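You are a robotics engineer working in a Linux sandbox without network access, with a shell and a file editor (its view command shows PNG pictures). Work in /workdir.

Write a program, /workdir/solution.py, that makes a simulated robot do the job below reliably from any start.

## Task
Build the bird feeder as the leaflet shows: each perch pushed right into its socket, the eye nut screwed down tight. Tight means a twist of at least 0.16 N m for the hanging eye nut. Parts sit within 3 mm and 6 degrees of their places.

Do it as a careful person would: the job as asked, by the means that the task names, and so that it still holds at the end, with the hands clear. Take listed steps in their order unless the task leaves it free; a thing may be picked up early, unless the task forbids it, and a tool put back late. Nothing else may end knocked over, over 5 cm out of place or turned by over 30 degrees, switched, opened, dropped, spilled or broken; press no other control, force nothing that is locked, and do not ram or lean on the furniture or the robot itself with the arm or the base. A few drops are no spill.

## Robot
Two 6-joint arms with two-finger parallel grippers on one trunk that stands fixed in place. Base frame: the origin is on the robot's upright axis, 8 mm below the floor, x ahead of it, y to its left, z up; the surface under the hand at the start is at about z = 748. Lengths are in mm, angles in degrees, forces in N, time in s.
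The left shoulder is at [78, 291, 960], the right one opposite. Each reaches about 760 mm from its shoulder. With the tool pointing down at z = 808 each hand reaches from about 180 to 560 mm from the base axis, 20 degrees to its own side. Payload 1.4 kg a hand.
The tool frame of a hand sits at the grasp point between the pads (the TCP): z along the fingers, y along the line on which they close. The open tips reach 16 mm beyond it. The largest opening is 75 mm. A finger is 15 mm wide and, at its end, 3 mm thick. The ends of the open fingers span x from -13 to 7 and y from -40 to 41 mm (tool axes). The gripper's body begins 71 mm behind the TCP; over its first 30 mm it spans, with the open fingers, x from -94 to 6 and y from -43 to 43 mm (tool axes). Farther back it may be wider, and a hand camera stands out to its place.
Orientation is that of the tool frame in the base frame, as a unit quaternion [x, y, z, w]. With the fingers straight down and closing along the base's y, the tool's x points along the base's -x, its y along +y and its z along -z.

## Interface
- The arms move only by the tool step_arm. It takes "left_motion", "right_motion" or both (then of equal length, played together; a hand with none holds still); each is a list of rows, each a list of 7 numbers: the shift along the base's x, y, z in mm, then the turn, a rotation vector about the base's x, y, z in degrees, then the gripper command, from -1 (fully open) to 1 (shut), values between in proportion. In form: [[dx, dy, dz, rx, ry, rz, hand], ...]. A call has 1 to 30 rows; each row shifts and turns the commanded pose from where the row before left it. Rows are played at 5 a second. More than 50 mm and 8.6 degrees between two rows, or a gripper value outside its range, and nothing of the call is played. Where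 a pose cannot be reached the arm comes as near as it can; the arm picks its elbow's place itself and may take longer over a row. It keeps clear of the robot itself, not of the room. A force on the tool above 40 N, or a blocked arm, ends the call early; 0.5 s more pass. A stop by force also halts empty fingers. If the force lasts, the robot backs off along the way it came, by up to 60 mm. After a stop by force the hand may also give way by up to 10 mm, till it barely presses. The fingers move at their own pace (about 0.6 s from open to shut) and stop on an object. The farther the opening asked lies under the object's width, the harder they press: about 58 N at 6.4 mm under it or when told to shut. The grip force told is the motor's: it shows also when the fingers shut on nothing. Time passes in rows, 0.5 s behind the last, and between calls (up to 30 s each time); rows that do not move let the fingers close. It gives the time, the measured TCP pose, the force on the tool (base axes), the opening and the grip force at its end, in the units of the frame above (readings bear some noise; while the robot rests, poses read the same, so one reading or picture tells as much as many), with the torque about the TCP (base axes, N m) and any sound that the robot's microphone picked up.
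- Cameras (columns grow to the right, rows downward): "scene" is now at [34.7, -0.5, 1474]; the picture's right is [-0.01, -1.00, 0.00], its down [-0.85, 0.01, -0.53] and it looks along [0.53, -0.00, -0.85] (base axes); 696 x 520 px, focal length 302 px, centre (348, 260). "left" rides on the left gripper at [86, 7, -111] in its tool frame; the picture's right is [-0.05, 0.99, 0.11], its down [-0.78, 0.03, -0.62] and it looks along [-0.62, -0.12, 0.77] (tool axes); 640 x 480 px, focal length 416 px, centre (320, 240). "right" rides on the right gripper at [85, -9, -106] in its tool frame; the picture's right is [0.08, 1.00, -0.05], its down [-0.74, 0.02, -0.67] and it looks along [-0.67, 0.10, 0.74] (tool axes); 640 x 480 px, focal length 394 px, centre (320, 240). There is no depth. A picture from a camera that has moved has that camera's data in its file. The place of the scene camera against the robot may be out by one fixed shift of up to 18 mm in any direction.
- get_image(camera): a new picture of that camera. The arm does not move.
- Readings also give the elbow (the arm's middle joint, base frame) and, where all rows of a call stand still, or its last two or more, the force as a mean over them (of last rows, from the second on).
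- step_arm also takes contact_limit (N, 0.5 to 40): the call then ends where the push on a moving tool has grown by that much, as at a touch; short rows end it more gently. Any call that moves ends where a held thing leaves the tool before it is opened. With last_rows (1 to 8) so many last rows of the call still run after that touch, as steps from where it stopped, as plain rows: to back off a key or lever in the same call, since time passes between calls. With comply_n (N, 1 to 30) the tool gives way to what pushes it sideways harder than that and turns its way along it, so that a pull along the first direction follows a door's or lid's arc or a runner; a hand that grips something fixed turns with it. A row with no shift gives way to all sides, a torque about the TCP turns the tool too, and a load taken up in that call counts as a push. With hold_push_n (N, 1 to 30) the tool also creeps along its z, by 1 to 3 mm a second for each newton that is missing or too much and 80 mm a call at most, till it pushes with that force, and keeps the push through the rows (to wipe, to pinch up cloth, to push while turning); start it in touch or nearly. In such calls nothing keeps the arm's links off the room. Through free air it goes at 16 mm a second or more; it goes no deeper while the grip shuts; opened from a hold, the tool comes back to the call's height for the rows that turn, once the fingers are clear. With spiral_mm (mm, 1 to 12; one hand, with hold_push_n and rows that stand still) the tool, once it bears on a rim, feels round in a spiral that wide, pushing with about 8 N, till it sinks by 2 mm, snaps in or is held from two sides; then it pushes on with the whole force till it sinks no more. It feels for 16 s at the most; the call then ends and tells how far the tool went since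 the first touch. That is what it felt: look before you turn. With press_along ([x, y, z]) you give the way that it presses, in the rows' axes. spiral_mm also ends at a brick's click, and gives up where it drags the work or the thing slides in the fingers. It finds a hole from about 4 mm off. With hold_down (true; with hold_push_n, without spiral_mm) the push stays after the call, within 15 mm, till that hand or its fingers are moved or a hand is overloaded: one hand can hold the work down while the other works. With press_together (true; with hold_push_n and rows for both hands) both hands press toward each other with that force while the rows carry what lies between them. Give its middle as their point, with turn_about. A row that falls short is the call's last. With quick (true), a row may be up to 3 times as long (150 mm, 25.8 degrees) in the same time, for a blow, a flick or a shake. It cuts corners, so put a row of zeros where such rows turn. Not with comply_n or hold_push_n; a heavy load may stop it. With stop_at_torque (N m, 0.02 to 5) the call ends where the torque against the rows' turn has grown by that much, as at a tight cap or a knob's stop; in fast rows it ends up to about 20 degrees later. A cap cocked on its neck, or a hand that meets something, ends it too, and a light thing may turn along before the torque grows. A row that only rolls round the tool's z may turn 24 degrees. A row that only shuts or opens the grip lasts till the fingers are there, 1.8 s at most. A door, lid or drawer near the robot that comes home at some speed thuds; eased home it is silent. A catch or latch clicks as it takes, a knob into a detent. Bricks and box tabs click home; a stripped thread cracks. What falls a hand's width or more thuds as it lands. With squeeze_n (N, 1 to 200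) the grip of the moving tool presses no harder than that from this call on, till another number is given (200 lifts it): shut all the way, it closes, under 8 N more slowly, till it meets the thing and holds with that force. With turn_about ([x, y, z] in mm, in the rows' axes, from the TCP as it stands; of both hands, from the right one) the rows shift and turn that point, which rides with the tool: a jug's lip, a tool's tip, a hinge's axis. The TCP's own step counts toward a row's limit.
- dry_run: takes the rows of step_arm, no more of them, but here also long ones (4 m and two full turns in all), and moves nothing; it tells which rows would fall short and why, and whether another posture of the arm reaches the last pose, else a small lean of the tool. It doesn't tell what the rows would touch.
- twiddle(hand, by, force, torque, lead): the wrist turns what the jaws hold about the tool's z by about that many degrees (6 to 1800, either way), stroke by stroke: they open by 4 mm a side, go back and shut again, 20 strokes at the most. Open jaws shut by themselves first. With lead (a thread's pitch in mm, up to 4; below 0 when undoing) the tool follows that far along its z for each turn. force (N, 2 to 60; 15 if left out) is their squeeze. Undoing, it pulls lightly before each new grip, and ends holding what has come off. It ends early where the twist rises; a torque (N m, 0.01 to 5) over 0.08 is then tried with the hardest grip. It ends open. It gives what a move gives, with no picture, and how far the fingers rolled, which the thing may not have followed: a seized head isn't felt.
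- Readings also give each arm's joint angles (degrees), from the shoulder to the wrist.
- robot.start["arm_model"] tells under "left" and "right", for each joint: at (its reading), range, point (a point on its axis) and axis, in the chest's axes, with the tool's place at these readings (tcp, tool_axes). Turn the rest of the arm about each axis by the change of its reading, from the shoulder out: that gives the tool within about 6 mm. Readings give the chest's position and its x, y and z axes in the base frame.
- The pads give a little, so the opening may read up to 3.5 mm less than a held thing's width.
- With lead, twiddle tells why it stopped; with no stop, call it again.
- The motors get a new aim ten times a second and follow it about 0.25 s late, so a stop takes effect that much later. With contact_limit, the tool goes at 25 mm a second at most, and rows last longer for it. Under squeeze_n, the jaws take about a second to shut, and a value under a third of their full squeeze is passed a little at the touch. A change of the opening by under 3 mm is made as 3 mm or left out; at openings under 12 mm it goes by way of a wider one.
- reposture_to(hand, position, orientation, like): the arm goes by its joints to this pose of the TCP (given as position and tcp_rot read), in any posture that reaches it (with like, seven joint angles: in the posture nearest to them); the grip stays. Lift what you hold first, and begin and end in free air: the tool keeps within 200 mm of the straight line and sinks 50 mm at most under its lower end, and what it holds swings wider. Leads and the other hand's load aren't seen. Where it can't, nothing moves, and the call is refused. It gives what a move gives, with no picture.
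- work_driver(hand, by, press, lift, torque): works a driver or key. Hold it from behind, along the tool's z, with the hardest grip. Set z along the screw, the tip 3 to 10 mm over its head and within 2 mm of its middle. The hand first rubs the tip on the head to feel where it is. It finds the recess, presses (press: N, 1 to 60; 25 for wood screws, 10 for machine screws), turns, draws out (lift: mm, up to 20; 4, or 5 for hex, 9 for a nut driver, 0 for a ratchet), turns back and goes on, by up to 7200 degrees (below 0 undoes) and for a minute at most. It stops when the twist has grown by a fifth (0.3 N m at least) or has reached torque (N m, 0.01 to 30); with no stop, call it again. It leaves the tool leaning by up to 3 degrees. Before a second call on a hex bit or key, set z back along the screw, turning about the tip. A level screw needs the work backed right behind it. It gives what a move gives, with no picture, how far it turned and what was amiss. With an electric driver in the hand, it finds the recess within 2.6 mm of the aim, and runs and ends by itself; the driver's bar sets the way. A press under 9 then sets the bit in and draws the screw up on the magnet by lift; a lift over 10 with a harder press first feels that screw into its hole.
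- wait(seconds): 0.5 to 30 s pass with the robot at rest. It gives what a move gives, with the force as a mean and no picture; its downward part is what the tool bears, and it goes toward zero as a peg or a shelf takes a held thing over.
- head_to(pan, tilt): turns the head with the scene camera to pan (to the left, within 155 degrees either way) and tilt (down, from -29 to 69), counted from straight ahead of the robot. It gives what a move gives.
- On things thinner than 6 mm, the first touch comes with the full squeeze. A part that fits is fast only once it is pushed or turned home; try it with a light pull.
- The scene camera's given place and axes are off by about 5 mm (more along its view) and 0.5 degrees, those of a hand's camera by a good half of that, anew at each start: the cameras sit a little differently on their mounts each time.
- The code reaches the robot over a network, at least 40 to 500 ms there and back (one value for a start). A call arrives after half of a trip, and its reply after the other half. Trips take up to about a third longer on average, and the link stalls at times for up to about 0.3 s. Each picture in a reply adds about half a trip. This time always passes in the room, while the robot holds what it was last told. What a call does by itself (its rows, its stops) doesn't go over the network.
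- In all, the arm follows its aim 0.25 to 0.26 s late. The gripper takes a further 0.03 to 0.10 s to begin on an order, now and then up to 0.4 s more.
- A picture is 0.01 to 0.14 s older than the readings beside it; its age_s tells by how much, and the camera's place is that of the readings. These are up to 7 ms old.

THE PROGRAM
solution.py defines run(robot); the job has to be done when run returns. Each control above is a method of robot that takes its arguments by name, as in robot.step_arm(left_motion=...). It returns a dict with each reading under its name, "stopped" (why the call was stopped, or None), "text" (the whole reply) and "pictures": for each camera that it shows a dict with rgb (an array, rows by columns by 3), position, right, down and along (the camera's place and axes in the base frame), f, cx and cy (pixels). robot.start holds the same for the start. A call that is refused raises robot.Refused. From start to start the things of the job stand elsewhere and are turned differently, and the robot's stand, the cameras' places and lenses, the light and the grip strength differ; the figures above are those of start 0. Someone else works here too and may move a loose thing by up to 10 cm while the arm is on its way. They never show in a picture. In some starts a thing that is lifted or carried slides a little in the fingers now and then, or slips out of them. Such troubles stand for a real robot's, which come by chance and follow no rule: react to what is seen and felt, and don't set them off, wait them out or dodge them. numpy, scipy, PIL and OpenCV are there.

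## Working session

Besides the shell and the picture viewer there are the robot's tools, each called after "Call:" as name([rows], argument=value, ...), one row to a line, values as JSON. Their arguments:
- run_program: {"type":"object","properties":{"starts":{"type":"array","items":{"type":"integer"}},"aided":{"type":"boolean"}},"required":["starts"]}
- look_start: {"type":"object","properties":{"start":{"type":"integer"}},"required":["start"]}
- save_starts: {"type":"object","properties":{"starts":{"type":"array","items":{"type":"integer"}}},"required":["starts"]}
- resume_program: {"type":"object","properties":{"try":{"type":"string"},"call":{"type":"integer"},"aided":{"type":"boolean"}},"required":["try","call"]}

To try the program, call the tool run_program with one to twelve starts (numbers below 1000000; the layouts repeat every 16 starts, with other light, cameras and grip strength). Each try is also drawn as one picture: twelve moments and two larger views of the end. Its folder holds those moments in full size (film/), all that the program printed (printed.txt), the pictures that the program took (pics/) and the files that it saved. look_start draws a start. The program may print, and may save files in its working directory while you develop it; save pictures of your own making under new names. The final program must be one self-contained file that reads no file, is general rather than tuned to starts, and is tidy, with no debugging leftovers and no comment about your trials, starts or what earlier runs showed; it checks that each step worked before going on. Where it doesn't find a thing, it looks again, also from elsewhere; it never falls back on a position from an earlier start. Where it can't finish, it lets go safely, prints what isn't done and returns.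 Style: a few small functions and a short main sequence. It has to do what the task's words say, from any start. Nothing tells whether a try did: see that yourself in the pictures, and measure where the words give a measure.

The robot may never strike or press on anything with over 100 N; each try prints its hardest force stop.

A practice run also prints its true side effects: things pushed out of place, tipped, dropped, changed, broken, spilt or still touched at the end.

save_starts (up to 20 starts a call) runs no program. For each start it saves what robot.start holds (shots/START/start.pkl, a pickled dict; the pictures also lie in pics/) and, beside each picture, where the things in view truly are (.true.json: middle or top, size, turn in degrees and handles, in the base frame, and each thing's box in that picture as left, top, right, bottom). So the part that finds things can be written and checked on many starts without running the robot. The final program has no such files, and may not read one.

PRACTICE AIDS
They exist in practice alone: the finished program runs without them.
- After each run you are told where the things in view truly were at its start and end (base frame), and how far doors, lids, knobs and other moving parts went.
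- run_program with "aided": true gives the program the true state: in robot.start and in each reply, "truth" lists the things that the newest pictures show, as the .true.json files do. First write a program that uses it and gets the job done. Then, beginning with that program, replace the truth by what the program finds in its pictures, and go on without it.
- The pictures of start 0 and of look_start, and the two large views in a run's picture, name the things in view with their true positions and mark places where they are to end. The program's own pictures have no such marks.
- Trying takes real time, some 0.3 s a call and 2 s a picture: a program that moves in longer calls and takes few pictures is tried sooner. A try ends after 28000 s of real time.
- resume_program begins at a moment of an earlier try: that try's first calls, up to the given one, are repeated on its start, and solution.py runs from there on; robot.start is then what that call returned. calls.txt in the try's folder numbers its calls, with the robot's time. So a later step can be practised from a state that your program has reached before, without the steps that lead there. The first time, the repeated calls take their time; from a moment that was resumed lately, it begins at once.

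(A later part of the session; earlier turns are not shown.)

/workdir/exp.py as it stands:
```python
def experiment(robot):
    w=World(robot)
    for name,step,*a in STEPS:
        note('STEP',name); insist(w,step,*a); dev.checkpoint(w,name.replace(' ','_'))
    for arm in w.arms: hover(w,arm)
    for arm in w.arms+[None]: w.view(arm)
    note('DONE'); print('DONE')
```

```bash
cd /workdir && cat src/i_stack.py src/j_perch.py src/k_nut.py
```

```text
# ---------------------------------------------------------------- the stack on the rod

# The height of each part's foot in the stack; for the nut, where its thread begins.
SEATS = (0, 3.9, 4.7, 55.9, 99.3, 150.5, 192.8, 199.3, ROD_TOP - 8)
# Where the narrow bores begin over the foot, and how deep the wide parts reach into each other.
BORES, SPIGOT = {"cone": 0, "lid": 0, "roof": 19.9, "nut": 0}, 6.5
ON_ROD = np.array([0.5, 0.5, 3, 2, 2, 3])


def on_rod(world, height):
    return pose(origin(world.stack[0].pose()) + height * world.scale * Z, world.line * Z)


def rod_stages(world, kind):
    """The next part's poses on its way from over the rod down to where it is let go."""
    heights = np.linspace(ROD_TOP + 28 - BORES.get(kind, 0), SEATS[len(world.stack)] + 4 * (kind == "nut"), 4)
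    return [on_rod(world, height) for height in heights]


def attend(world, arm, target, tools):
    """Goes to the first of the tool poses and lets the other arm watch the target from the side."""
    keep_out = body_cloud(arm, tools)
    make_way(world, world.other(arm), keep_out)
    travel(world, arm, arm.solve(tools[0])[0])
    stand_by(world, world.other(arm), target, azimuth(target - origin(tools[-1] @ arm.camera_mount)), keep_out)


def station(world, arm, height, turn):
    """The load's pose at a height on the rod, provided that the hand can still take it all the way down."""
    lowest = carrying(arm, rod_stages(world, arm.load.kind)[-1] @ turn)
    if ease(world, arm, [lowest[None]], scenery(world, arm.load), arm.opening) < -0.5 - 1.5 * world.retries:
        raise Trouble(f"the {arm.load.kind} has slid too far in the fingers")
    return on_rod(world, height) @ turn


def thread(world, part):
    """Fetches a part, takes it over the rod and sets it on the stack."""
    kind, seat, stages, points = part.kind, SEATS[len(world.stack)], rod_stages(world, part.kind), scenery(world, part)
    arm, grip = fetch(world, part, {arm: wanted_grips(world, arm, kind, stages, points) for arm in world.arms})
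    turn = best_turn(world, arm, stages, grip, points)
    focus = origin(on_rod(world, ROD_TOP - 10 if kind in BORES else seat + 15))
    attend(world, arm, focus, placing_poses(rod_stages(world, kind), turn @ inv(part.local())))
    watch(world, arm)
    if kind not in BORES:
        aside = slide(unit(arm.pose()[:3, 2] * (1, 1, 0)), -6)
        glide(world, arm, aside @ arm.pose())
        glide(world, arm, aside @ carrying(arm, station(world, arm, seat + 32, turn)), 15)
        watch(world, arm)
    meeting = ROD_TOP - BORES[kind] if kind in BORES else seat + SPIGOT
    enter(world, arm, lambda: station(world, arm, meeting, turn), BORES.get(kind, 0) * Z, -Z, 1.2)
    if kind != "nut":
        if kind in BORES:
            glide(world, arm, carrying(arm, station(world, arm, seat + 10, turn)), 15)
        glide(world, arm, carrying(arm, station(world, arm, seat - 2, turn)), 3)
        bear(world, {arm: -2 * Z}, 3)
        note("seat", difference(part.pose(), on_rod(world, seat) @ turn))
    release(world, arm, on_rod(world, seat) @ turn, world.stack[0], ON_ROD)
    world.stack[0].scatter(1)


def accept(world, part):
    """Looks whether a part on the rod is on its seat, and if so counts it to the stack."""
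    seat, views = SEATS[len(world.stack)], [world.view(eye) for eye in world.arms]
    seek_stack(world, views)
    if not seek(views, [part], lambda doubt: part.loosen(doubt * ON_ROD), (0, 3, 8)):
        world.lose(part)
        raise Trouble(f"the {part.kind} is not on the rod")
    local = inv(on_rod(world, seat)) @ part.pose()
    excess, lean, yaw = local[2, 3] - 4 * (part.kind == "nut"), np.arccos(min(local[2, 2], 1)) / RAD, azimuth(local[:3, 0])
    note("PLACED", part.kind, origin(local), lean, yaw)
    if excess > 2 + 0.4 * world.retries or lean > 4 + world.retries or part.kind == "ring" and abs(wrap(yaw, 180)) > 7:
        return False
    part.put(world.stack[0], raised(on_rod(world, seat), local[2, 3]) @ spin(Z, yaw), (0.6, 0.6, 0.5, 0.2, 0.2, 2))
    world.stack.append(part)
    return True


def stack(world, kind):
    """Adds the next part to the stack. One that was left on the rod in a mishap is looked at first."""
    base = world.stack[0]
    begun = [part for part in world.parts if part.parent is base and part not in world.stack]
    part = min(begun or world.loose(kind), key=lambda part: norm(origin(part.pose()) - origin(base.pose())))
    if begun:
        for arm in world.arms:
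            stand_by(world, arm, part.point(0, 0, 15), 0)
        if accept(world, part):
            return
    thread(world, part)
    if not accept(world, part):
        raise Trouble(f"the {kind} is not on its seat")

# ---------------------------------------------------------------- the perches

PERCH_SEAT, PERCH_TRAVEL = 63.7, 19.3
HOLD_DOWN, FIRM_PUSH = 12, 12
RING_PLAY, IN_SOCKET = (0.5, 0.5, 0.2, 0.5, 0.5, 2.5), (7, 0.6, 0.6, 0, 2.5, 2.5)
DROOP = pose(-1.3 * Z, -3.5 * Y)
MOUTH_GUARD = Solid([(0, SOCKET_MOUTH + 5), (11, SOCKET_MOUTH), (11, SOCKET_MOUTH + 5)], SHAPES["ring"][2].frame).cloud(4)


def in_socket(world, ring, short=0):
    """The pose of a perch that points at the ring pose from its -x side and is so far short of its seat."""
    return ring @ pose(np.array([-PERCH_SEAT - short, 0, SOCKET_HEIGHT]) * world.scale)


def socket_stages(world, ring):
    return [raised(in_socket(world, ring, 40), 20), in_socket(world, ring, 30), in_socket(world, ring)]


def best_hold(world, arm, ring, points):
    """Score and grip for holding a ring pose away from its -x side, but so that the camera still sees that side."""
    grips = building_grips(world, "ring")[1]
    grips = grips[abs(azimuth(grips[:, :3, 2])) < 145]
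    scores = ease(world, arm, placing_poses([ring], grips), points, WIDE_OPEN)
    best = (np.minimum(scores, 6) * (100 - abs(abs(azimuth(grips[:, :3, 2])) - 132)) + scores).argmax()
    return scores[best], grips[best]


def plan_perch(world, ring, points):
    """Score, pushing arm, its wanted grips, the other's hold and all obstacles, for the -x socket of a ring pose."""
    plans = [(0, None, None, None, None)]
    for arm in world.arms:
        score, hold = best_hold(world, world.other(arm), ring, points)
        if score > 0:
            crowd = np.vstack([points, body_cloud(world.other(arm), [ring @ hold]),
                               apply(ring, np.vstack([CLOUDS["ring"], MOUTH_GUARD]) * world.scale)])
            grips, worth = wanted_grips(world, arm, "perch", socket_stages(world, ring), crowd)
            plans.append((min(score, worth.max(initial=0)), arm, {arm: (grips, worth)}, hold, crowd))
    return max(plans, key=lambda plan: plan[0])


def line_ease(world, line, points):
    """How easily all four perches can be pushed in if they lie along this line."""
    score = 99
    for seat, side in zip(*grid((SEATS[2], SEATS[4]), (0, 180))):
        if score > 0:
            score = min(score, plan_perch(world, on_rod(world, seat) @ spin(Z, line + side - world.line), points)[0])
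    return score


def choose_line(world):
    """Settles along which line the perches will lie, and makes room for the hands if there is none."""
    lines = np.arange(0, 180, 10)
    for attempt in range(8):
        scores = np.array([line_ease(world, line, scenery(world, *world.loose("cone"))) for line in lines])
        world.line = lines[(scores * (4 + (np.roll(scores, 1) > 0) + (np.roll(scores, -1) > 0))).argmax()]
        note("LINE", world.line, scores.round().astype(int))
        if scores.max() > 2 / (1 + attempt) and plan_strokes(world, origin(on_rod(world, SEATS[-1])))[0] > 4:
            return
        make_room(world)
    raise Trouble("there is no room for the perches")


def make_room(world):
    """Drags the base to where both arms reach it, or else shifts the part that is nearest to it."""
    base = world.stack[0]
    here, shifts = origin(base.pose()) * (1, 1, 0), box(np.arange(-100, 101, 10), np.arange(-100, 101, 10), [0])
    gaps = cKDTree(scenery(world, *world.stack)[:, :2]).query(np.linspace(here + 0 * shifts, here + shifts, 6)[..., :2])[0]
    ranges = np.max([norm((here + shifts - origin(arm.mount))[:, :2], axis=1) for arm in world.arms], 0)
    costs = np.maximum(ranges, 660) + 0.1 * norm(shifts, axis=1) + 9 * np.maximum(95 - gaps[1:].min(0), 0)
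    costs += 9 * np.maximum(((here + shifts + Z) @ world.area.T).max(1), 0)
    if len(world.stack) == 1 and costs.min() < costs[len(costs) // 2] - 20:
        drag_base(world, shifts[costs.argmin()])
    else:
        nearest = min(world.loose(*set(KIT) - {"perch"}), key=lambda part: norm((part.cloud() - here)[:, :2], axis=1).min())
        relay(world, nearest, lambda place: norm((origin(place) - here)[:2]) / 20 - 12)


def drag_base(world, shift):
    base, grips = world.stack[0], building_grips(world, "base").reshape(-1, 4, 4)
    goal = pose(shift) @ base.pose()
    wanted = {arm: (grips, taking_ease(world, arm, base, goal, grips)) for arm in world.arms}
    score, arm, grip = best_grip(world, base, base.pose(), wanted)
    if score <= 0:
        raise Trouble("the base cannot be taken")
    note("DRAG", shift, score, arm.name)
    grasp(world, arm, base, grip)
    tool = pose(shift) @ arm.pose()
    bear(world, {arm: 3 * unit(shift)}, 2)
    glide(world, arm, tool, pace=6)
    bear(world, {arm: 0}, 2)
    note("dragged", difference(goal, base.pose()))
    release(world, arm, pose(np.r_[origin(base.pose())[:2], world.level]))
    look(world, arm)


def claim(world, perch, mine, theirs):
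    """High for a perch that is easy to take with my grips and hard to take with the other arm's."""
    own, other = (best_grip(world, perch, perch.pose(), wanted)[0] for wanted in (mine, theirs))
    return 3 * min(own, 3) + 0.2 * own - min(other, 5)


def ring_of(world, socket):
    return world.stack[2 if socket < 2 else 4]


def facing(world, socket):
    """The pose of a ring, turned so that this one of the four sockets lies on its -x side."""
    return ring_of(world, socket).pose() @ spin(Z, 180 * socket)


def shortfall(world, socket, perch):
    """By how much a perch stands farther out of a socket than it should."""
    return -(inv(in_socket(world, facing(world, socket))) @ perch.pose())[0, 3]


def perches_in(world, socket):
    return [part for part in world.parts if part.parent is ring_of(world, socket) and shortfall(world, socket, part) > -PERCH_SEAT]


def offer_perch(world, socket, arm, wanted, crowd):
    """Brings a loose perch before a socket, sees from the side how it is held, and tells how it is turned."""
    holder = world.other(arm)
    perch = max(world.loose("perch"), key=lambda perch: claim(world, perch, wanted, {holder: wanted[arm]}))
    grip = fetch(world, perch, wanted)[1]
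    stages = socket_stages(world, facing(world, socket))
    turn = best_turn(world, arm, stages, grip, crowd)
    attend(world, arm, origin(stages[-1]), placing_poses(stages, turn @ inv(perch.local())))
    perch.loosen((5, 0, 0, 0, 0, 0))
    watch(world, arm)
    glide(world, arm, carrying(arm, in_socket(world, facing(world, socket), PERCH_TRAVEL + 12) @ turn), 8)
    perch.loosen((3, 0, 0, 0, 0, 0))
    watch(world, arm)
    return turn


def retake_perch(world, socket, arm, wanted, perch):
    """Takes hold of a perch that sticks in its socket, and tells how it is turned."""
    score, _, grip = best_grip(world, perch, perch.pose(), wanted)
    if score <= 0:
        raise Trouble("a perch cannot be taken again")
    grasp(world, arm, perch, grip)
    local = inv(in_socket(world, facing(world, socket))) @ perch.pose()
    return max(TURNS["perch"], key=lambda turn: (turn * local).sum())


def push_home(world, socket, arm, turn):
    """Slides the perch down its socket and pushes it firmly home, shaking it so that it doesn't jam."""
    holder, way = world.other(arm), facing(world, socket)[:3, 0]
    bear(world, {arm: 2 * way, holder: -6 * Z - 3 * way}, 3)
    glide(world, arm, carrying(arm, in_socket(world, facing(world, socket)) @ turn), 4)
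    note("slid", origin(inv(in_socket(world, facing(world, socket))) @ arm.load.pose()))
    for _ in range(3):
        bear(world, {arm: FIRM_PUSH * way, holder: -HOLD_DOWN * Z - FIRM_PUSH * way}, 20, arm)
        note("pushed", origin(inv(in_socket(world, facing(world, socket))) @ arm.load.pose()), norm(arm.force))
        bear(world, {arm: 0, holder: 0})
        note("relaxed", origin(inv(in_socket(world, facing(world, socket))) @ arm.load.pose()))
        if shortfall(world, socket, arm.load) < 1:
            break


def measure_perch(world, socket, perch):
    """Looks from the side, with one hand and if need be the other, how deep a perch sits. Tells whether that showed."""
    ring = ring_of(world, socket)
    world.stack[0].scatter(2)
    ring.loosen(RING_PLAY)
    for arm in sorted(world.arms, key=lambda arm: origin(arm.mount) @ facing(world, socket)[:3, 0]):
        stand_by(world, arm, origin(perch.pose()), azimuth(perch.pose()[:3, 0]))
        view = world.view(arm)
        seek_stack(world, [view])
        perch.put(ring, in_socket(world, facing(world, socket)) @ DROOP, IN_SOCKET)
        before, share = world.belief.state(), fit_all(view, [perch])[perch] or 0
        note("PERCHED", shortfall(world, socket, perch), azimuth(ring.pose()[:3, 0]), share and agreement(view, perch, view.edges(perch)))
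        if share > 0.7 and agreement(view, perch, view.edges(perch)) > 0.55 and shortfall(world, socket, perch) > -2.5:
            return True
        world.belief.restore(before)
    return False


def fit_perch(world, socket):
    """Pushes a perch into a socket while the other hand holds the ring against the push."""
    ring, begun = ring_of(world, socket), perches_in(world, socket)
    score, arm, wanted, hold, crowd = plan_perch(world, facing(world, socket), scenery(world, ring, *begun))
    if score <= 0:
        raise Trouble("there is no room to push a perch in")
    note("PERCH", socket, score, arm.name)
    turn = retake_perch(world, socket, arm, wanted, *begun) if begun else offer_perch(world, socket, arm, wanted, crowd)
    perch, holder = arm.load, world.other(arm)
    clasp(world, holder, ring, spin(Z, 180 * socket) @ hold, 40)
    world.stack[0].scatter(0.5)
    ring.loosen(RING_PLAY)
    watch(world, arm)
    if not begun:
        enter(world, arm, lambda: in_socket(world, facing(world, socket), PERCH_TRAVEL - 1) @ turn,
              turn[0, :3] * PERCH_HALF * world.scale, facing(world, socket)[:3, 0], 1.2)
    push_home(world, socket, arm, turn)
    release(world, arm, in_socket(world, facing(world, socket)) @ DROOP, ring, IN_SOCKET)
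    let_go(world, holder, "ring")
    if not measure_perch(world, socket, perch) and not begun:
        raise Trouble("a perch cannot be made out and has to be felt for")
    if shortfall(world, socket, perch) > 1.5 + 0.5 * world.retries:
        raise Trouble("a perch is not home")


def check_perch(world, socket):
    """Pushes a perch in again if it has worked loose."""
    for perch in perches_in(world, socket):
        if not measure_perch(world, socket, perch) or shortfall(world, socket, perch) < 2.4:
            return
    fit_perch(world, socket)


def true_up(world):
    """Turns the upper ring until its perches lie over the lower ones."""
    lower, upper = world.stack[2], world.stack[4]
    for _ in range(4):
        error = wrap(azimuth(lower.pose()[:3, 0]) - azimuth(upper.pose()[:3, 0]), 180)
        note("TRUE UP", error)
        if abs(error) < 2:
            return
        grips = building_grips(world, "ring").reshape(-1, 4, 4)
        _, arm, grip = best_grip(world, upper, upper.pose(), {arm: (grips, 12) for arm in world.arms})
        make_way(world, world.other(arm), body_cloud(arm, placing_poses([upper.pose()], grip)))
        clasp(world, arm, upper, grip, 25)
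        glide(world, arm, upper.pose() @ spin(Z, error) @ inv(upper.pose()) @ arm.pose())
        upper.put(world.stack[0], upper.pose() @ spin(Z, error), (0.6, 0.6, 0.5, 0.2, 0.2, 3))
        lower.loosen((0, 0, 0, 0, 0, 2))
        let_go(world, arm, "ring")
        look(world, arm)
    raise Trouble("the perches are not in one line")


# ---------------------------------------------------------------- the eye nut

ROOF_TOP, EYE_OPENING, STROKE, NUT_PRESS, TIGHT = 35.4, 50, 102, 17, 0.16


def on_eye(foot, heading):
    """Tool poses that have the eye of a nut with this foot between the jaws."""
    return pose(foot) @ crossing(heading, 76, 30, 15)


def plan_strokes(world, foot):
    """Score, arm and first heading for the easiest clockwise stroke."""
    headings, plans = np.arange(-180, 180, 6), []
    for arm in world.arms:
        stages = placing_poses([np.eye(4)], on_eye(foot, headings))
        scores = ease(world, arm, stages, scenery(world, *world.stack[len(SEATS) - 1:]), EYE_OPENING)
        scores = np.min([np.roll(scores, shift) for shift in range(STROKE // 6 + 1)], 0)
        plans.append((scores.max(), arm, headings[scores.argmax()]))
    note("STROKES", np.array([plan[::2] for plan in plans]).ravel())
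    return max(plans, key=lambda plan: plan[0])


def is_tight(twists):
    """Whether the last readings exceed the twist asked for beyond doubt; the early ones show the joints' friction."""
    excess = np.array(twists) - np.clip(np.median(twists[:max(len(twists) - 8, 4)]), 0.05, 0.14)
    return excess[-8:].sum() > 8 * TIGHT or excess[-3:].sum() > 3 * (TIGHT + 0.13)


def firm_stroke(world, arm, start, end, twists):
    """Turns in short steps and reads the twist after each. The push keeps the base from turning along."""
    width = arm.opening
    bear(world, {arm: -NUT_PRESS * Z})
    for heading in np.linspace(start, end, int((start - end) / 7) + 2)[1:]:
        reply = glide(world, arm, on_eye(origin(world.stack[-1].pose()), heading))
        twists.append(arm.twist(reply))
        note("twist", heading, twists[-1], arm.opening, reply[arm.name + "_torque"][2], np.array(reply[arm.name + "_contact_force"]))
        if is_tight(twists) or arm.opening < width - 1.5:
            break
    bear(world, {arm: 0})


def stroke(world, arm, first, twists):
    """Turns the eye by one stroke, gripping its faces or else its rim; with twists, firmly.

    The jaws come at the rim a little late, so that it can only slip forward."""
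    nut = world.stack[-1]
    behind = (first - azimuth(nut.pose()[:3, 0])) % 180
    start = first - behind * (behind < 80)
    settle(world, arm, on_eye(origin(nut.pose()), start))
    with suppress(Slip):
        set_jaws(world, arm, 0, squeeze_n=20 if twists is None else 200)
        note("STROKE", behind, arm.opening)
        if arm.opening > 3 and twists is None:
            bear(world, {arm: -1.5 * Z}, 1)
            glide(world, arm, on_eye(origin(nut.pose()), first - STROKE))
            bear(world, {arm: 0}, 1)
        elif arm.opening > 3:
            firm_stroke(world, arm, start, first - STROKE, twists)
    yaw = azimuth(arm.pose()[:3, 2]) - STROKE * (arm.opening > 15)
    nut.put(world.stack[0], pose(nut.point(0, 0, -0.25), yaw * Z), (0.3, 0.3, 0.5, 0.2, 0.2, 2 if arm.opening > 3 else 30))
    set_jaws(world, arm, EYE_OPENING)


def nut_gap(world):
    """Measures how far the nut stands over the roof."""
    base, roof, nut = world.stack[0], *world.stack[-2:]
    if not seek([world.view(eye) for eye in world.arms], [roof, nut], base.scatter, (1, 8)):
        raise Trouble("the nut is not where it was")
    note("gap", nut.point(0, 0, 0)[2] - roof.point(0, 0, ROOF_TOP)[2])
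    return nut.point(0, 0, 0)[2] - roof.point(0, 0, ROOF_TOP)[2]


def screw_down(world):
    """Runs the nut down in light strokes and tightens it in firm ones."""
    foot = origin(world.stack[-1].pose())
    score, arm, first = plan_strokes(world, foot)
    if score <= 0:
        raise Trouble("the nut is out of reach")
    arm.grip, twists = EYE_OPENING, []
    tools = on_eye(foot, first - STROKE * np.array([0.3, 0, 1, 0.5]))
    attend(world, arm, foot, [*backed(tools, 70), *tools])
    for _ in range(20):
        if nut_gap(world) < 1.3:
            break
        stroke(world, arm, first, None)
    for _ in range(9):
        stroke(world, arm, first, twists)
        if nut_gap(world) < 1.6 and is_tight(twists):
            with suppress(Trouble):
                glide(world, arm, backed(arm.pose(), 70))
            return
    raise Trouble("the nut does not get tight")
```

```bash
cd /workdir && cat src/b_shapes.py; cat tools/dev.py; cat tools/mall.sh; tail -60 tmp/mock/4/notes.txt | cut -c1-200
```

```text
# ---------------------------------------------------------------- shapes

class Solid:
    """A body of revolution, given by its (radius, height) outline."""

    def __init__(self, outline, frame=np.eye(4)):
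        self.outline, self.frame = np.array(outline, float), frame
        self.low, (self.radius, self.high) = self.outline[:, 1].min() - 1, self.outline.max(0) + 1
        section = np.zeros((int(4 * (self.high - self.low)) + 2, int(4 * self.radius) + 2), np.uint8)
        cv2.fillPoly(section, [np.rint(4 * (self.outline - (0, self.low))).astype(np.int32)], 1)
        self.section = cv2.erode(section, np.ones((3, 3), np.uint8))

    def revolve(self, planar, angles):
        """(radius, height) vectors turned to the given angles, in the part's axes."""
        radius, height, angles = np.broadcast_arrays(*np.transpose(planar), angles)
        return np.c_[radius * np.cos(angles), radius * np.sin(angles), height] @ self.frame[:3, :3].T

    def cloud(self, step=9):
        """Points all over the surface."""
        points = []
        for a, b in zip(self.outline, np.roll(self.outline, -1, 0)):
            for corner in np.linspace(a, b, int(norm(b - a) / step) + 1, endpoint=False):
                count = int(2 * np.pi * corner[0] / step) + 3
                points.append(self.revolve(corner, np.arange(count) * 2 * np.pi / count))
        return np.vstack(points) + origin(self.frame)

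    def hides(self, points, eye):
        """Which of the points this solid hides from the eye."""
        points, eye = apply(inv(self.frame), points), apply(inv(self.frame), eye)
        rays = unit(eye - points) + 1e-9
        a, b = (rays[:, :2] ** 2).sum(1), (points[:, :2] * rays[:, :2]).sum(1)
        root = np.sqrt(np.maximum(b * b - a * ((points[:, :2] ** 2).sum(1) - self.radius ** 2), 0))
        caps = np.sort((np.array([self.low, self.high]) - points[:, 2:]) / rays[:, 2:])
        near = np.maximum(np.maximum((-b - root) / a, caps[:, 0]), 0.3)
        far = np.minimum(np.minimum((-b + root) / a, caps[:, 1]), norm(eye - points, axis=1))
        hit = far > near
        depths = near[hit, None] + (far - near)[hit, None] * np.linspace(0, 1, 60) ** 1.5
        samples = points[hit, None] + depths[..., None] * rays[hit, None]
        rows = np.rint(4 * (samples[..., 2] - self.low)).astype(int)
        hit[hit] = self.section[rows, np.rint(4 * norm(samples[..., :2], axis=2)).astype(int)].any(1)
        return hit

    def edges(self, eye, step):
        """Rows of point, tangent, outward normal and 1 (silhouette) or 0 (crease) seen from the eye."""
        eye = apply(inv(self.frame), eye)
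        reach, bearing = np.hypot(*eye[:2]) + 1e-9, np.arctan2(eye[1], eye[0])
        sides = np.roll(self.outline, -1, 0) - self.outline
        normals = unit(sides[:, ::-1] * (1, -1))
        rows = []
        for i, (radius, height) in enumerate(self.outline):
            angles = np.linspace(0, 2 * np.pi, max(12, int(2 * np.pi * radius / step)), endpoint=False)
            before, after = (n[0] * (reach * np.cos(angles - bearing) - radius) + n[1] * (eye[2] - height) > 0
                             for n in (normals[i - 1], normals[i]))
            silhouette = (before != after) & (sides[i - 1] @ normals[i] > 0)
            keep = (silhouette | before & after & (normals[i - 1] @ normals[i] < 0.8)) & (radius > 0)
            rows.append(np.c_[self.revolve((radius, height), angles), self.revolve((1, 0), angles + np.pi / 2),
                              self.revolve(normals[i - 1] + normals[i], angles), silhouette][keep])
            graze = (radius - normals[i, 1] * (eye[2] - height) / max(normals[i, 0], 1e-6)) / reach
            count = int(norm(sides[i]) / step + 0.7)
            if normals[i, 0] > 0.05 and abs(graze) < 1 and count:
                along = self.outline[i] + np.outer((np.arange(count) + 0.5) / count, sides[i])
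                for angle in bearing + np.arccos(graze) * np.array([1, -1]):
                    angles = np.full(count, angle)
                    rows.append(np.c_[self.revolve(along, angles), self.revolve(unit(sides[i]), angles),
                                      self.revolve(normals[i], angles), np.ones(count)])
        rows = np.vstack(rows)
        rows[:, :3] += origin(self.frame)
        return rows


# The kit at nominal size; the true size is estimated as one common scale.
ROD_TOP, SOCKET_HEIGHT, SOCKET_MOUTH, SOCKET_FLOOR, PERCH_HALF, EYE_HEIGHT = 247, 15.7, 48, 30, 35, 28.5
REST_HEIGHT = 15.7
SOCKET = [(0, 28.6), (7.7, 28.6), (7.7, SOCKET_MOUTH), (5.5, SOCKET_MOUTH), (4.2, 46.1),
          (4.2, SOCKET_FLOOR), (0, SOCKET_FLOOR)]
EYE = [(13 + 3.1 * np.cos(a), 3.1 * np.sin(a)) for a in np.arange(0, 360, 36) * RAD]
SHAPES = {
    "base": [Solid([(0, 0), (68.8, 0), (69.7, 0.8), (69.7, 11.4), (65.9, 11.4), (65.9, 3.9), (28.7, 3.9),
                    (28.7, 10.9), (25.3, 10.9), (25.3, 3.9), (0, 3.9)]),
             Solid([(0, 3.9), (3, 3.9), (3, 229), (2.7, 229.5), (2.7, ROD_TOP), (0, ROD_TOP)])],
    "cone": [Solid([(3.6, 0), (20.5, 0), (20.5, 3), (7.4, 20), (7.4, 34.8), (3.6, 34.8)])],
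    "ring": [Solid([(21.8, 0), (23.9, 0), (25, 1), (25, 6.6), (28.8, 6.6), (28.8, 50.8), (25, 50.8), (25, 56.4),
                    (23.9, 57.9), (21.8, 57.9)]),
             Solid(SOCKET, pose(SOCKET_HEIGHT * Z, 90 * Y)), Solid(SOCKET, pose(SOCKET_HEIGHT * Z, -90 * Y))],
    "tube": [Solid([(25.6, 0), (28.9, 0), (28.9, 49.5), (25.6, 49.5)])],
    "lid": [Solid([(3.4, 0), (23.3, 0), (24.1, 0.6), (24.1, 7.2), (28.8, 7.2), (28.8, 11.4), (8.8, 11.9),
                   (8.8, 23.7), (3.4, 23.7)])],
    "roof": [Solid([(3.5, 19.9), (57, 0), (59.9, 0), (59.9, 2.6), (11.3, 21.8), (11.3, 35.4), (3.5, 35.4)])],
    "perch": [Solid([(0, -PERCH_HALF), (3, -PERCH_HALF), (4, -33.3), (4, 33.3), (3, PERCH_HALF), (0, PERCH_HALF)],
                    spin(Y, 90))],
    "nut": [Solid([(2.8, 0), (9.8, 0), (9.8, 16.3), (0, 16.3), (0, 12), (2.8, 12)]),
            Solid(EYE, pose(EYE_HEIGHT * Z, 90 * X))],
}
CLOUDS = {kind: thinned(np.vstack([solid.cloud() for solid in solids]), 5) for kind, solids in SHAPES.items()}


class Hull:
    """A convex piece of the robot, or of what it carries."""

    def __init__(self, *points):
        hull = ConvexHull(np.vstack(points))
        self.corners = hull.points[hull.vertices]
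        self.planes = np.unique(hull.equations.round(3), axis=0).astype(np.float32)
        faces = hull.points[hull.simplices]
        self.cloud = thinned(np.linspace(faces, np.roll(faces, 1, 1), 16).reshape(-1, 3), 20)

    def distance(self, frames, points):
        """A lower bound on the distance to the points, for the piece in each of the frames."""
        reach = apply(frames, self.corners)
        near = points[((points > reach.min((0, 1)) - 60) & (points < reach.max((0, 1)) + 60)).all(1)]
        planes = self.planes @ inv(frames).astype(np.float32)
        gaps = planes @ np.c_[near, np.ones(len(near))].T.astype(np.float32)
        return gaps.max(1).min(1, initial=60)

    def hides(self, points, eye):
        """Which of the points this piece hides from the eye."""
        samples = np.linspace(points, eye, 60)[2:]
        return ((samples @ self.planes[:, :3].T + self.planes[:, 3]).max(2) < 0.3).any(0)


def finger_edges():
    """Edge rows, as a solid gives them, for the wide open fingers in the hand's own camera."""
    corners = [(-42, 39.6, -23.9), (-9.8, 38, 13), (-4.2, 38, 16), (5, 38, 16), (6.2, 40.6, 15.5), (5.7, 45.9, -11.5), (5.7, 57, -38)]
    points = subdivided(corners, (24, 3, 6, 2, 12, 14))
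    rows = np.c_[points, np.gradient(points, axis=0), points - points.mean(0), np.ones(len(points))]
    return np.vstack([rows, rows * ([1, -1, 1] * 3 + [1])])


LOADS = {kind: Hull(box(*np.transpose([cloud.min(0), cloud.max(0)])) * 1.03) for kind, cloud in CLOUDS.items()}
KNUCKLE = [(6, 0, -15), (6, 9, -15), (-34, 0, -15), (-34, 4, -15), (-24, 11, -15), (-8, 11, -15)]
FINGER = [Hull(box((-4.5, 5.5), (0, 3), [16]), box([-10], (0, 3), [13]), KNUCKLE),
          Hull(KNUCKLE, box([6], (0, 24), (-50, -66)), box((-64, -28), (0, 37), [-52]), box((-94, -28), (0, 37), [-66]))]
PALM = [Hull(box((-94, 6), (-43, 43), (-65, -101))), Hull(box((-78, -10), (-34, 34), (-101, -200)))]
LENS = Hull(box((-14, 14), (-14, 14), (-27, 2)))
BOOM = Hull(box([-15], (-12, 12), (-115, -140)), box([95], (-20, 20), (-120, -135)))
UPPER_ARM = Hull(box((-40, 40), (-45, 45), (80, 300)))
FOREARM = Hull(box((-95, 35), (-45, 45), (-35, 60)), box((-95, -25), (-45, 45), [280]))
WRIST = Hull(box((-65, 45), (-40, 40), (-30, 110)))
PLATFORM = np.vstack([box([165], np.arange(-470, 471, 20), np.arange(755, 896, 20)),
                      box([85, 105, 125, 145], np.arange(-470, 471, 20), [895]),
                      box([60], (-40, 0, 40), np.arange(910, 1400, 30))])


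"""development loader: executes src/*.py into one module 'sol' (picklable)"""
import sys,glob,types,pickle,os
def source(upto='z'):
    return ''.join(open(f).read() for f in sorted(glob.glob('/workdir/src/[a-z]_*.py')) if os.path.basename(f)[0]<=upto)
def load():
    m=types.ModuleType('sol'); sys.modules['sol']=m; m.trace=m.trace_trial=m.trace_all=lambda *a:None; m.note=lambda *a,**k:None
    for f in sorted(glob.glob('/workdir/src/[a-z]_*.py')): exec(compile(open(f).read(),f,'exec'),m.__dict__)
    return m
KIND={'feeder base':'base','seed cone':'cone','port ring':'ring','seed tube':'tube','tube lid':'lid','rain roof':'roof','wooden perch':'perch','hanging eye nut':'nut'}
ORDER=['base','roof','ring','lid','cone','tube','nut','perch']
def things(start):
    import json; seen={}
    for c in('scene','left','right'):
        for t in json.load(open(f'/workdir/shots/{start}/pics/000_{c}.true.json'))['things']: seen[t['name'],tuple(t['centre'])]=t
    return list(seen.values())
def seed(S,w,th,noise=0,sig=3):
    import numpy as np
    base=[t for t in th if t['name']=='feeder base'][0]; s=base['size'][2]/247; z0=base['foot_top_z'][0]; dz=w.level-z0
    for k in ORDER:
        for t in th:
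            if KIND.get(t['name'])!=k: continue
            c=np.array(t['centre'],float)+[*w.rng.normal(size=2)*noise,dz]; sp=[sig,sig,.05,.02,.02,0]
            T=S.pose([*c[:2],w.level],(0,0,t['yaw']))
            if k=='ring': sp[5]=5
            if k=='perch': T=S.pose(c,(0,0,t['yaw'])); sp=[sig,sig,1.5,0,.5,4]
            if k=='nut': T=S.pose(c,(0,0,t['yaw']))@S.spin(S.X,106)@S.slide(S.Z,-22*s); sp=[sig,1,sig,3,6,3]
            w.parts.append(S.Part(w,k,T,sp))
def overlay(S,view,part,rows,im=None,k=2):
    import cv2,numpy as np
    if im is None:
        im=view.rgb.copy(); e=cv2.morphologyEx(np.isfinite(view.robot_depth).astype(np.uint8),cv2.MORPH_GRADIENT,np.ones((2,2),np.uint8)); im[e>0]=(255,128,0)
        im=cv2.resize(im,None,fx=k,fy=k,interpolation=cv2.INTER_CUBIC)
    if part is not None and len(rows):
        px,n,_=view.outline(part,rows); d,_,t=view.match(part,rows,2)
        for u,a,b in zip(px,d,t): cv2.circle(im,tuple(np.rint((u+.5)*k-.5).astype(int)),1,(0,255,255) if abs(a)<1 and b>.3 else (255,0,255),-1)
    return im
def dots(view,px,ok,im=None,k=2):
    import cv2,numpy as np
    if im is None: im=overlay(None,view,None,[])
    for u,a in zip(px,ok): cv2.circle(im,tuple(np.rint((u+.5)*k-.5).astype(int)),1,(0,255,255) if a else (255,0,255),-1)
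    return im
class Spy:
    """wraps the robot: numbers calls, logs replies"""
    def __init__(s,robot,n0=0): s.r=robot; s.start=robot.start; s.Refused=robot.Refused; s.n=n0; s.last=robot.start; s.t=0; s.truth={}; s.w0=__import__("time").time(); s.cap=6000
    def __getattr__(s,name):
        def f(**k):
            import time
            if time.time()-s.w0>s.cap: raise SystemError('dev cap')
            r=getattr(s.r,name)(**k); s.n+=1
            if 'left_position' in r: s.last=r; s.t=r.get('t',0)
            s.any=r
            with open('log.pkl','ab') as fh: pickle.dump((s.n,name,k,{a:(b if a!='pictures' else {c:{x:y for x,y in p.items() if x!='rgb'} for c,p in b.items()}) for a,b in r.items()}),fh)
            return r
        return f
def rig(S,robot,draw=True):
    import numpy as np,cv2,time
    np.set_printoptions(suppress=True,linewidth=200,precision=2)
    spy=Spy(robot); t0=time.time()
    def note(*a):
        with open('notes.txt','a') as fh: print(f'[{spy.n} t{spy.t:.0f} w{time.time()-t0:.0f}]',*[round(float(x),2) if isinstance(x,(float,np.floating)) else x for x in a],file=fh)
    cur={}; note0=note
    def flush():
        for v,c in list(cur.items()):
            del cur[v]; note0(f'  look{v.n}',v.name,' '.join(c['txt']))
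            if draw:
                im=None
                for part,(px,ok) in c['rows'].items(): im=dots(v,px,ok,im)
                if im is not None: cv2.imwrite(f'o{v.n:04d}.jpg',im[...,::-1],[1,85])
    def note(*a): flush(); note0(*a)
    last={}
    def trace(view,part,rows,share,sur):
        if part.kind=='hand': return note0('HAND',share,sur,part.belief.mean[part.camera.index])
        px,n,_=view.outline(part,rows); d,_,t=view.match(part,rows,2); last.setdefault((view.n,part),[]).append((share,sur,px,(abs(d)<1)&(t>.3)))
    def trace_all(view,shares,count):
        c=cur.setdefault(view,dict(txt=[],rows={}))
        for part,s in shares.items():
            L=last.get((view.n,part))
            if s is None or not L: continue
            share,sur,px,ok=min(L,key=lambda e:abs(e[0]-s)) if s else max(L,key=lambda e:e[0])
            c['txt'].append(f'{part.kind}:{share:.2f}/{sur:.0f}'.replace(':0.',':.')+'!'*(not s)); c['rows'][part]=px,ok
        for k in [k for k in last if k[0]<view.n-3]: del last[k]
    S.trace_all=trace_all
    view0=S.World.view
    def view(w,arm=None):
        v=view0(w,arm); v.n,v.name=spy.n,arm.name if arm else 'scene'
        if draw:
            import zlib; w.robot=None
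            with open('views.pkl','ab') as fh: pickle.dump((v.n,v.name,zlib.compress(pickle.dumps(w),1)),fh)
            w.robot=spy
        return v
    S.note,S.trace,S.World.view=note,trace,view
    return spy
def checkpoint(w,name,**extra):
    spy=w.robot; w.robot=None
    with open(f'ck_{name}.pkl','wb') as fh: pickle.dump((w,spy.n,extra),fh)
    w.robot=spy; sys.modules['sol'].note('CHECKPOINT',name,'call',spy.n)
def restore(spy,path):
    w,n,extra=pickle.load(open(path,'rb')); w.robot=spy; spy.n=n
    for a in w.arms:
        if not hasattr(a,'lag'): a.lag=sys.modules['sol'].Lag()
    return w,extra
def topdown(S,w,ghost=(),k=.45):
    """top view: x up, y left"""
    import cv2,numpy as np
    im=np.full((int(950*k),int(1500*k),3),255,np.uint8); f=lambda p:np.c_[(750-p[:,1])*k,(950-p[:,0])*k].astype(np.int32)
    for q in f(w.fixtures): cv2.circle(im,tuple(q),1,(150,150,150),-1)
    col=dict(base=(0,100,0),roof=(0,170,0),ring=(0,60,0),lid=(0,0,220),cone=(0,200,220),tube=(220,180,120),nut=(0,120,200),perch=(40,70,140))
    for p in w.parts: cv2.fillConvexPoly(im,cv2.convexHull(f(p.cloud())),col[p.kind])
    for a,q,c in [(a,a.joints,(0,0,0)) for a in w.arms]+[(a,q,(255,0,255)) for a,q in ghost]:
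        for h,fr in a.pieces(q,a.opening): cv2.polylines(im,[cv2.convexHull(f(S.apply(fr,h.corners)))],True,c,1)
    return im
#!/bin/bash
# runs the mock on the given starts and prints one line each
export OMP_NUM_THREADS=1 OPENBLAS_NUM_THREADS=1
cd /workdir; echo "$@" | tr ' ' '\n' | xargs -P2 -I{} sh -c 'python tools/mock.py {} > tmp/mock_{}.txt 2>&1'
for k in "$@"; do f=tmp/mock/$k/notes.txt
echo "$k: $(grep LINE $f | tail -1 | cut -d' ' -f5- | tr -s ' ') R:$(grep RELAY $f | cut -d' ' -f5 | tr '\n' ' ')$(grep -c DRAG $f) $(grep -E 'STEP|DONE' $f | tail -1) $(tail -1 tmp/mock_$k.txt | cut -c1-80)"; rm tmp/mock_$k.txt; done
[297 t586 w10]   look296 left 
[297 t586 w10] settle [-0.04  0.02  0.04  0.    0.   -0.  ]
[298 t587 w10] grip lid 16.31 [-0.04  0.02  0.04  0.    0.   -0.  ]
[300 t594 w10] stand by 60 240 5 0.77
[304 t603 w10]   look303 left 
[304 t603 w10]   look304 right 
[304 t603 w10] seek base [1.] 
[304 t603 w10]   look303 left 
[304 t603 w10]   look304 right 
[304 t603 w10] seek lid [1.] 
[304 t603 w10] watch [-0.03 -0.    0.    0.   -0.    0.  ]
[305 t606 w11] settle [ 0.04 -0.03  0.02  0.   -0.   -0.  ]
[308 t611 w11] seat [-0.01  0.01 -1.95 -0.    0.    0.  ]
[313 t616 w11]   look312 left 
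[313 t616 w11]   look313 right 
[313 t616 w11] seek base [1.] 
[313 t616 w11]   look312 left 
[313 t616 w11]   look313 right 
[313 t616 w11] seek lid [1.] 
[313 t616 w11] PLACED lid [0. 0. 0.] 0.0 90.0
[313 t616 w11] STEP roof
[313 t616 w11] FETCH roof 15.36 right -7.0 46.0
[316 t624 w11]   look315 right 
[316 t624 w11] settle [-0.11  0.3  -0.14  0.05  0.06  0.1 ]
[318 t628 w11]   look317 right 
[318 t628 w11] settle [ 0.02  0.03 -0.03  0.   -0.   -0.  ]
[319 t629 w11] grip roof 21.11 [ 0.02  0.03 -0.03  0.   -0.   -0.  ]
[322 t641 w11] stand by -70 300 5 0.64
[325 t647 w11]   look324 right 
[325 t647 w11]   look325 left 
[325 t647 w11] seek base [1.] 
[325 t647 w11]   look324 right 
[325 t647 w11]   look325 left 
[325 t647 w11] seek roof [1.] 
[325 t647 w11] watch [-0.01  0.02  0.   -0.01 -0.    0.  ]
[326 t651 w11] settle [ 0.02  0.02  0.03  0.   -0.   -0.  ]
[329 t655 w11] seat [-0.    0.01 -1.95 -0.    0.    0.  ]
[334 t660 w11]   look333 left 
[334 t660 w11]   look334 right 
[334 t660 w11] seek base [1.] 
[334 t660 w11]   look333 left 
[334 t660 w11]   look334 right 
[334 t660 w11] seek roof [1.] 
[334 t660 w11] PLACED roof [0. 0. 0.] 0.0 40.0
[334 t660 w11] STEP eye nut
[334 t660 w13] RELAY nut 5.4 left [ 460.   -160.    755.34] 9.37 30
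[338 t676 w13]   look337 left 
[338 t676 w13] settle [ 1.73  1.52 -0.07 -0.02  0.04  0.12]
[340 t680 w13]   look339 left 
[340 t680 w13] settle [ 0.04 -0.04 -0.03 -0.    0.    0.  ]
[343 t684 w13] grip nut 18.23 [ 0.04 -0.04 -0.03 -0.    0.    0.  ]
[351 t695 w13]   look346 left 
[351 t695 w13]   look351 left 
[351 t695 w13] FETCH nut 5.4 right 99.37 76.0
[352 t697 w21] TROUBLE there is no free way for the left arm
[354 t699 w29] TROUBLE there is no free way for the left arm
[356 t702 w36] TROUBLE there is no free way for the left arm
[358 t705 w43] TROUBLE there is no free way for the left arm
[360 t708 w51] TROUBLE there is no free way for the left arm
[362 t711 w58] TROUBLE there is no free way for the left arm
```

```bash
cd /workdir && cat tools/mock.py tools/why.py; ls tmp/mock/4; cat src/a_geometry.py src/c_belief.py
```

```text
"""kinematic stand-in for the robot; python tools/mock.py [start] runs exp.py against it"""
import sys,pickle,os,numpy as np; sys.path.insert(0,'/workdir/tools')
import dev
from scipy.spatial.transform import Rotation
class Mock:
    class Refused(Exception): pass
    def __init__(s,S,start): s.S=S; s.start=pickle.load(open(f'/workdir/shots/{start}/start.pkl','rb')); s.w=None; s.t=0; s.q={}; s.th=dev.things(start); s.tq=0
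    def reply(s):
        r=dict(s.start,t=s.t,stopped=None,text='t',pictures={},truth=s.th)
        for a in s.w.arms:
            T=s.S.link_frames(a.mount,s.q.get(a.name,a.joints))[-1]; r[a.name+'_position']=T[:3,3].tolist(); r[a.name+'_tcp_rot']=Rotation.from_matrix(T[:3,:3]).as_quat().tolist(); r[a.name+'_grip_width']=a.grip if a.grip>0 else s.width(a)
        if any(a.force[2]<-14 for a in s.w.arms): s.tq+=1
        r['left_torque']=r['right_torque']=[0,0,.1+.04*max(0,s.tq-30)]
        return r
    def width(s,a):
        p=a.load or getattr(a,'target',None)
        return dict(base=6,perch=7,nut=19,cone=14,ring=57,tube=57,lid=17,roof=22)[p.kind]*s.w.scale if len(s.w.stack)<9 else 6
    def step_arm(s,**k):
        S=s.S
        for a in s.w.arms:
            rows=k.get(a.name+'_motion')
            if not rows: continue
            rows=np.array(rows); assert len(rows)<=30 and np.linalg.norm(rows[:,:3],axis=1).max()<50 and np.linalg.norm(rows[:,3:6],axis=1).max()<8.6
            T=s.aims.setdefault(a.name,a.reading(s.start)); q=s.q.get(a.name,a.joints)
            for row in rows:
                T=S.nudged(T,row[:6]); c=S.joint_angles(a.mount,T)[0]
                q=np.clip(q,c-a.lag.predict(q,np.ones(6)),c-a.lag.predict(q,-np.ones(6)))
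            if len(rows)>3 and (rows[-2,:6]@rows[-1,:6]<0) and (rows[-2,:6]@rows[-3,:6]<0): q=c-a.lag.predict(q,0)
            s.aims[a.name]=T; s.q[a.name]=q
        s.t+=len(k.get('left_motion') or k['right_motion'])*.2+.7; return s.reply()
    aims=None
    def dry_run(s,**k): return dict(text="ok")
    def wait(s,**k): return s.reply()
    def head_to(s,**k): return s.reply()
    def get_image(s,camera):
        p=dict(s.start['pictures'][camera]); s.t+=.3
        for a in s.w.arms:
            if a.name==camera:
                T=s.S.link_frames(a.mount,a.joints)[-1]@a.camera_mount; p.update(position=T[:3,3],right=T[:3,0],down=T[:3,1],along=T[:3,2])
        return dict(s.reply(),pictures={camera:p})
def setup(start,quiet=False):
    S=dev.load(); m=Mock(S,start); m.aims={}; S.dev=dev
    call=S.World.call; view=S.World.view
    def c(w,*a,**k): m.w=w; return call(w,*a,**k)
    def v(w,*a,**k): m.w=w; return view(w,*a,**k)
    S.yielding=lambda q,f:0*q; S.enter=lambda w,a,place,lead,way,tol:S.settle(w,a,S.carrying(a,S.slide(way,5)@place()))
    clasp=S.clasp
    def cl(w,a,p,*x): a.target=p; return clasp(w,a,p,*x)
    S.clasp=cl
    init=S.World.__init__
    def i(w,r):
        init(w,r); b=[t for t in m.th if t['name']=='feeder base'][0]; w.belief.mean[w.growth]=b['size'][2]/247-1; w.belief.mean[w.table.index[2]]=b['foot_top_z'][0]-745
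    S.World.__init__=i; S.View.__init__=lambda v,w,p,c:setattr(v,'world',w)
    S.World.call,S.World.view=c,v; S.fit=S.agreement=lambda *a,**k:1.; S.View.edges=lambda *a:[]; exec(open('/workdir/tools/aid.py').read(),S.__dict__)
    os.makedirs(f'/workdir/tmp/mock/{start}',exist_ok=True); os.chdir(f'/workdir/tmp/mock/{start}')
    for f in ('notes.txt','log.pkl'):
        if os.path.exists(f): os.remove(f)
    return S,m
if __name__=='__main__':
    S,m=setup(int(sys.argv[1]) if len(sys.argv)>1 else 3)
    dev.checkpoint=lambda *a,**k:None
    exec(compile(open('/workdir/exp.py').read(),'/workdir/exp.py','exec'),S.__dict__)
    try: S.experiment(dev.rig(S,m,False))
    finally: print(''.join(l[:170].rstrip()+'\n' for l in open('notes.txt').readlines() if 'look' not in l)[-int(os.environ.get('N',1500)):])
import sys,os; sys.path.insert(0,'/workdir/tools'); import dev,mock,numpy as np,traceback,cv2,plot
ims=[]
for k in map(int,sys.argv[1:]):
    S,m=mock.setup(k); dev.checkpoint=lambda *a,**k:None
    exec(compile(open('/workdir/exp.py').read(),'/workdir/exp.py','exec'),S.__dict__); ghost=[]
    try: S.experiment(dev.rig(S,m,False))
    except Exception as e:
        fr=[f for f,_ in traceback.walk_tb(e.__traceback__)]; print(k,e,[f.f_code.co_name for f in fr][2:]); L=fr[-1].f_locals; w=m.w
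        if 'goal' in L:
            a=L['arm']; ghost=[(a,L['goal'])]; ends=np.array([a.joints,L['goal']]); print(ends,S.clearance(w,a,ends,S.obstacles(w,a)),a.opening)
        if 'takers' in L: print({a.name:len(g[0]) for a,g in L['takers'].items()},{a.name:s.max() for a,s in L['scores'].items()},len(L['plans']),S.origin(L['part'].pose()),S.azimuth(L['part'].pose()[:3,0]))
    im=dev.topdown(S,m.w,ghost); cv2.putText(im,str(k),(5,20),0,.7,(0,0,0)); ims.append(im)
plot.sheet(ims,min(len(ims),2 if len(ims)<5 else 3))
log.pkl
notes.txt
"""Builds the bird feeder: cone, ring, perches, tube, ring, perches, tube, lid, roof, eye nut.

One Kalman filter holds the errors of both arms and the cameras together with the poses of all
parts. It is fed by fitting the parts' outlines to the pictures. All planning is done in the
true frame and turned into the arms' own readings at the last moment. Units: mm, degrees, N.
"""
from collections import namedtuple
from contextlib import suppress

import cv2
import numpy as np
from scipy.linalg import block_diag
from scipy.spatial import ConvexHull, cKDTree
from scipy.spatial.transform import Rotation

X, Y, Z = np.eye(3)
RAD = np.pi / 180
inv, norm = np.linalg.inv, np.linalg.norm


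class Trouble(Exception):
    """A step that did not work and cannot be made good where it was noticed."""


class Slip(Trouble):
    """The jaws have lost their hold."""


# ---------------------------------------------------------------- geometry

def pose(shift=(0, 0, 0), turn=(0, 0, 0)):
    """Rigid transforms from shifts and rotation vectors."""
    shift, turn = np.broadcast_arrays(np.asarray(shift, float), np.asarray(turn, float))
    result = np.zeros(shift.shape[:-1] + (4, 4))
    matrices = Rotation.from_rotvec(turn.reshape(-1, 3) * RAD).as_matrix()
    result[..., :3, :3] = matrices.reshape(turn.shape + (3,))
    result[..., :3, 3] = shift
    result[..., 3, 3] = 1
    return result


def quaternion_pose(shift, quaternion):
    return pose(shift, Rotation.from_quat(quaternion).as_rotvec() / RAD)


def spin(axis, angle):
    return pose(turn=np.multiply.outer(angle, axis))


def slide(axis, length):
    return pose(np.multiply.outer(length, axis))


def apply(transform, points):
    return points @ np.swapaxes(transform[..., :3, :3], -1, -2) + (
        transform[..., None, :3, 3] if np.ndim(points) > 1 else transform[..., :3, 3])


def origin(transform):
    return transform[..., :3, 3]


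def difference(goal, start):
    """Shift and rotation vector, in base axes, that lead from one pose to another."""
    turn = Rotation.from_matrix(goal[..., :3, :3] @ np.swapaxes(start[..., :3, :3], -1, -2))
    return np.concatenate([origin(goal) - origin(start), turn.as_rotvec() / RAD], -1)


def nudged(start, step):
    """The inverse of difference."""
    result = spin(1, step[..., 3:]) @ start
    result[..., :3, 3] = origin(start) + step[..., :3]
    return result


def adjoint(frame):
    """Maps a small motion in a frame's own axes to a twist about the base origin."""
    axes = frame[:3, :3]
    return np.block([[axes, np.cross(origin(frame), axes.T).T * RAD], [0 * axes, axes * RAD]])


def azimuth(vector):
    return np.arctan2(vector[..., 1], vector[..., 0]) / RAD


def wrap(angle, period=360):
    return (angle + period / 2) % period - period / 2


def unit(vectors):
    return vectors / (norm(vectors, axis=-1, keepdims=True) + 1e-12)


def grid(*ranges):
    return [values.ravel() for values in np.meshgrid(*ranges, indexing="ij")]


def box(*ranges):
    return np.array(grid(*ranges), float).T


def subdivided(corners, counts):
    return np.vstack([np.linspace(a, b, count + 1)[1:] for a, b, count in zip(corners, corners[1:], counts)])


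def thinned(points, step):
    return points[np.unique(np.rint(points / step), axis=0, return_index=True)[1]]


def aimed(heading, pitch):
    """Tool orientation with level jaws, leaning forward from straight down by pitch."""
    return spin(Z, heading) @ spin(Y, 180 - np.asarray(pitch, float))


# ---------------------------------------------------------------- the estimate

class Belief:
    """Mean and covariance of everything that is uncertain."""

    def __init__(self, size=158):
        self.mean, self.cov, self.used = np.zeros(size), np.zeros((size, size)), 0

    def add(self, spread):
        index = np.arange(self.used, self.used + len(spread))
        self.used += len(spread)
        self.fade(index, spread, 0)
        return index

    def fade(self, index, spread, keep):
        """Lets entries drift toward zero with the given spread; keep = 0 forgets them wholly."""
        self.mean[index] *= keep
        self.cov[index] *= keep
        self.cov[:, index] *= keep
        self.cov[index, index] += (1 - keep ** 2) * np.square(spread)

    def state(self):
        return self.mean.copy(), self.cov.copy()

    def restore(self, state):
        self.mean, self.cov = (entries.copy() for entries in state)

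    def gain(self, jacobian, information):
        spread = jacobian @ self.cov @ jacobian.T
        return self.cov @ jacobian.T @ inv(np.eye(len(spread)) + information @ spread)

    def tighten(self, jacobian, information):
        self.cov -= self.gain(jacobian, information) @ information @ jacobian @ self.cov
        self.cov = (self.cov + self.cov.T) / 2

    def observe(self, jacobian, misfit, noise):
        information = np.diag(1 / np.square(noise))
        self.mean = self.mean + self.gain(jacobian, information) @ information @ misfit
        self.tighten(jacobian, information)


class Frame:
    """An uncertain pose that rides on its parent frame."""

    def __init__(self, belief, parent, place, spread):
        self.belief, self.index = belief, belief.add(spread)
        self.put(parent, place, spread)

    def put(self, parent, place, spread):
        """Forgets what was known: the frame is now at about this place in the base frame."""
        self.parent, self.nominal = parent, inv(parent.pose()) @ place if parent else place
        self.belief.fade(self.index, spread, 0)

    def loosen(self, spread):
        self.belief.cov[self.index, self.index] += np.square(spread)

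    def local(self):
        return self.nominal @ pose(*self.belief.mean[self.index].reshape(2, 3))

    def pose(self):
        return self.parent.pose() @ self.local() if self.parent else self.local()

    def jacobian(self):
        """The frame's twist for each entry of the belief."""
        result = self.parent.jacobian() if self.parent else np.zeros((6, len(self.belief.mean)))
        result[:, self.index] = adjoint(self.pose())
        return result


class Part(Frame):
    def __init__(self, world, kind, place, spread):
        super().__init__(world.belief, world.table, place, spread)
        self.kind, self.world = kind, world

    def shape(self):
        """The transform from the nominal shape to the base frame."""
        return self.pose() @ np.diag([self.world.scale] * 3 + [1])

    def point(self, *local):
        return apply(self.shape(), np.array(local, float))

    def cloud(self):
        return apply(self.shape(), CLOUDS[self.kind])

    def scatter(self, shift, turn=0):
        """Adds the doubt that the part has shifted along the table and, if that shows, turned on it."""
        up = np.outer(self.pose()[2, :3], self.pose()[2, :3])
        turn *= self.kind in ("ring", "perch") or up[2, 2] < 0.98
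        self.belief.cov[np.ix_(self.index, self.index)] += block_diag(shift ** 2 * (np.eye(3) - up), turn ** 2 * up)

    def lay(self, place, doubt):
        """The part now lies at about this place: on the table or, for a perch, perhaps on its rest."""
        spread, world = [0.03] * 6 if abs(place[2, 2]) > 0.98 else (1, 1, 1, 3, 3, 3 + 7 * (self.kind == "ring")), self.world
        if self.kind == "perch":
            height, askew = REST_HEIGHT if place[2, 3] > world.level + 9 else 4, 1 + 4 * (world.retries in (2, 4))
            place = pose(np.r_[place[:2, 3], world.level + height * world.scale], azimuth(place[:3, 0]) * Z)
            spread = (10, 0, 0.7 * askew, 0, askew, 0)
        self.put(world.table, place, spread)
        self.scatter(doubt, 2 * doubt)
```

```bash
cd /workdir && export OMP_NUM_THREADS=1 && python tools/why.py 4
```

```text
4 there is no free way for the left arm ['insist', 'insist', 'recover', 'survey', 'hover', 'travel']
[[-39.49  49.77  84.95   2.33  30.35  29.23]
 [ 95.   -16.59  98.73  77.86   0.     0.  ]] [10.66 60.  ] 62
```

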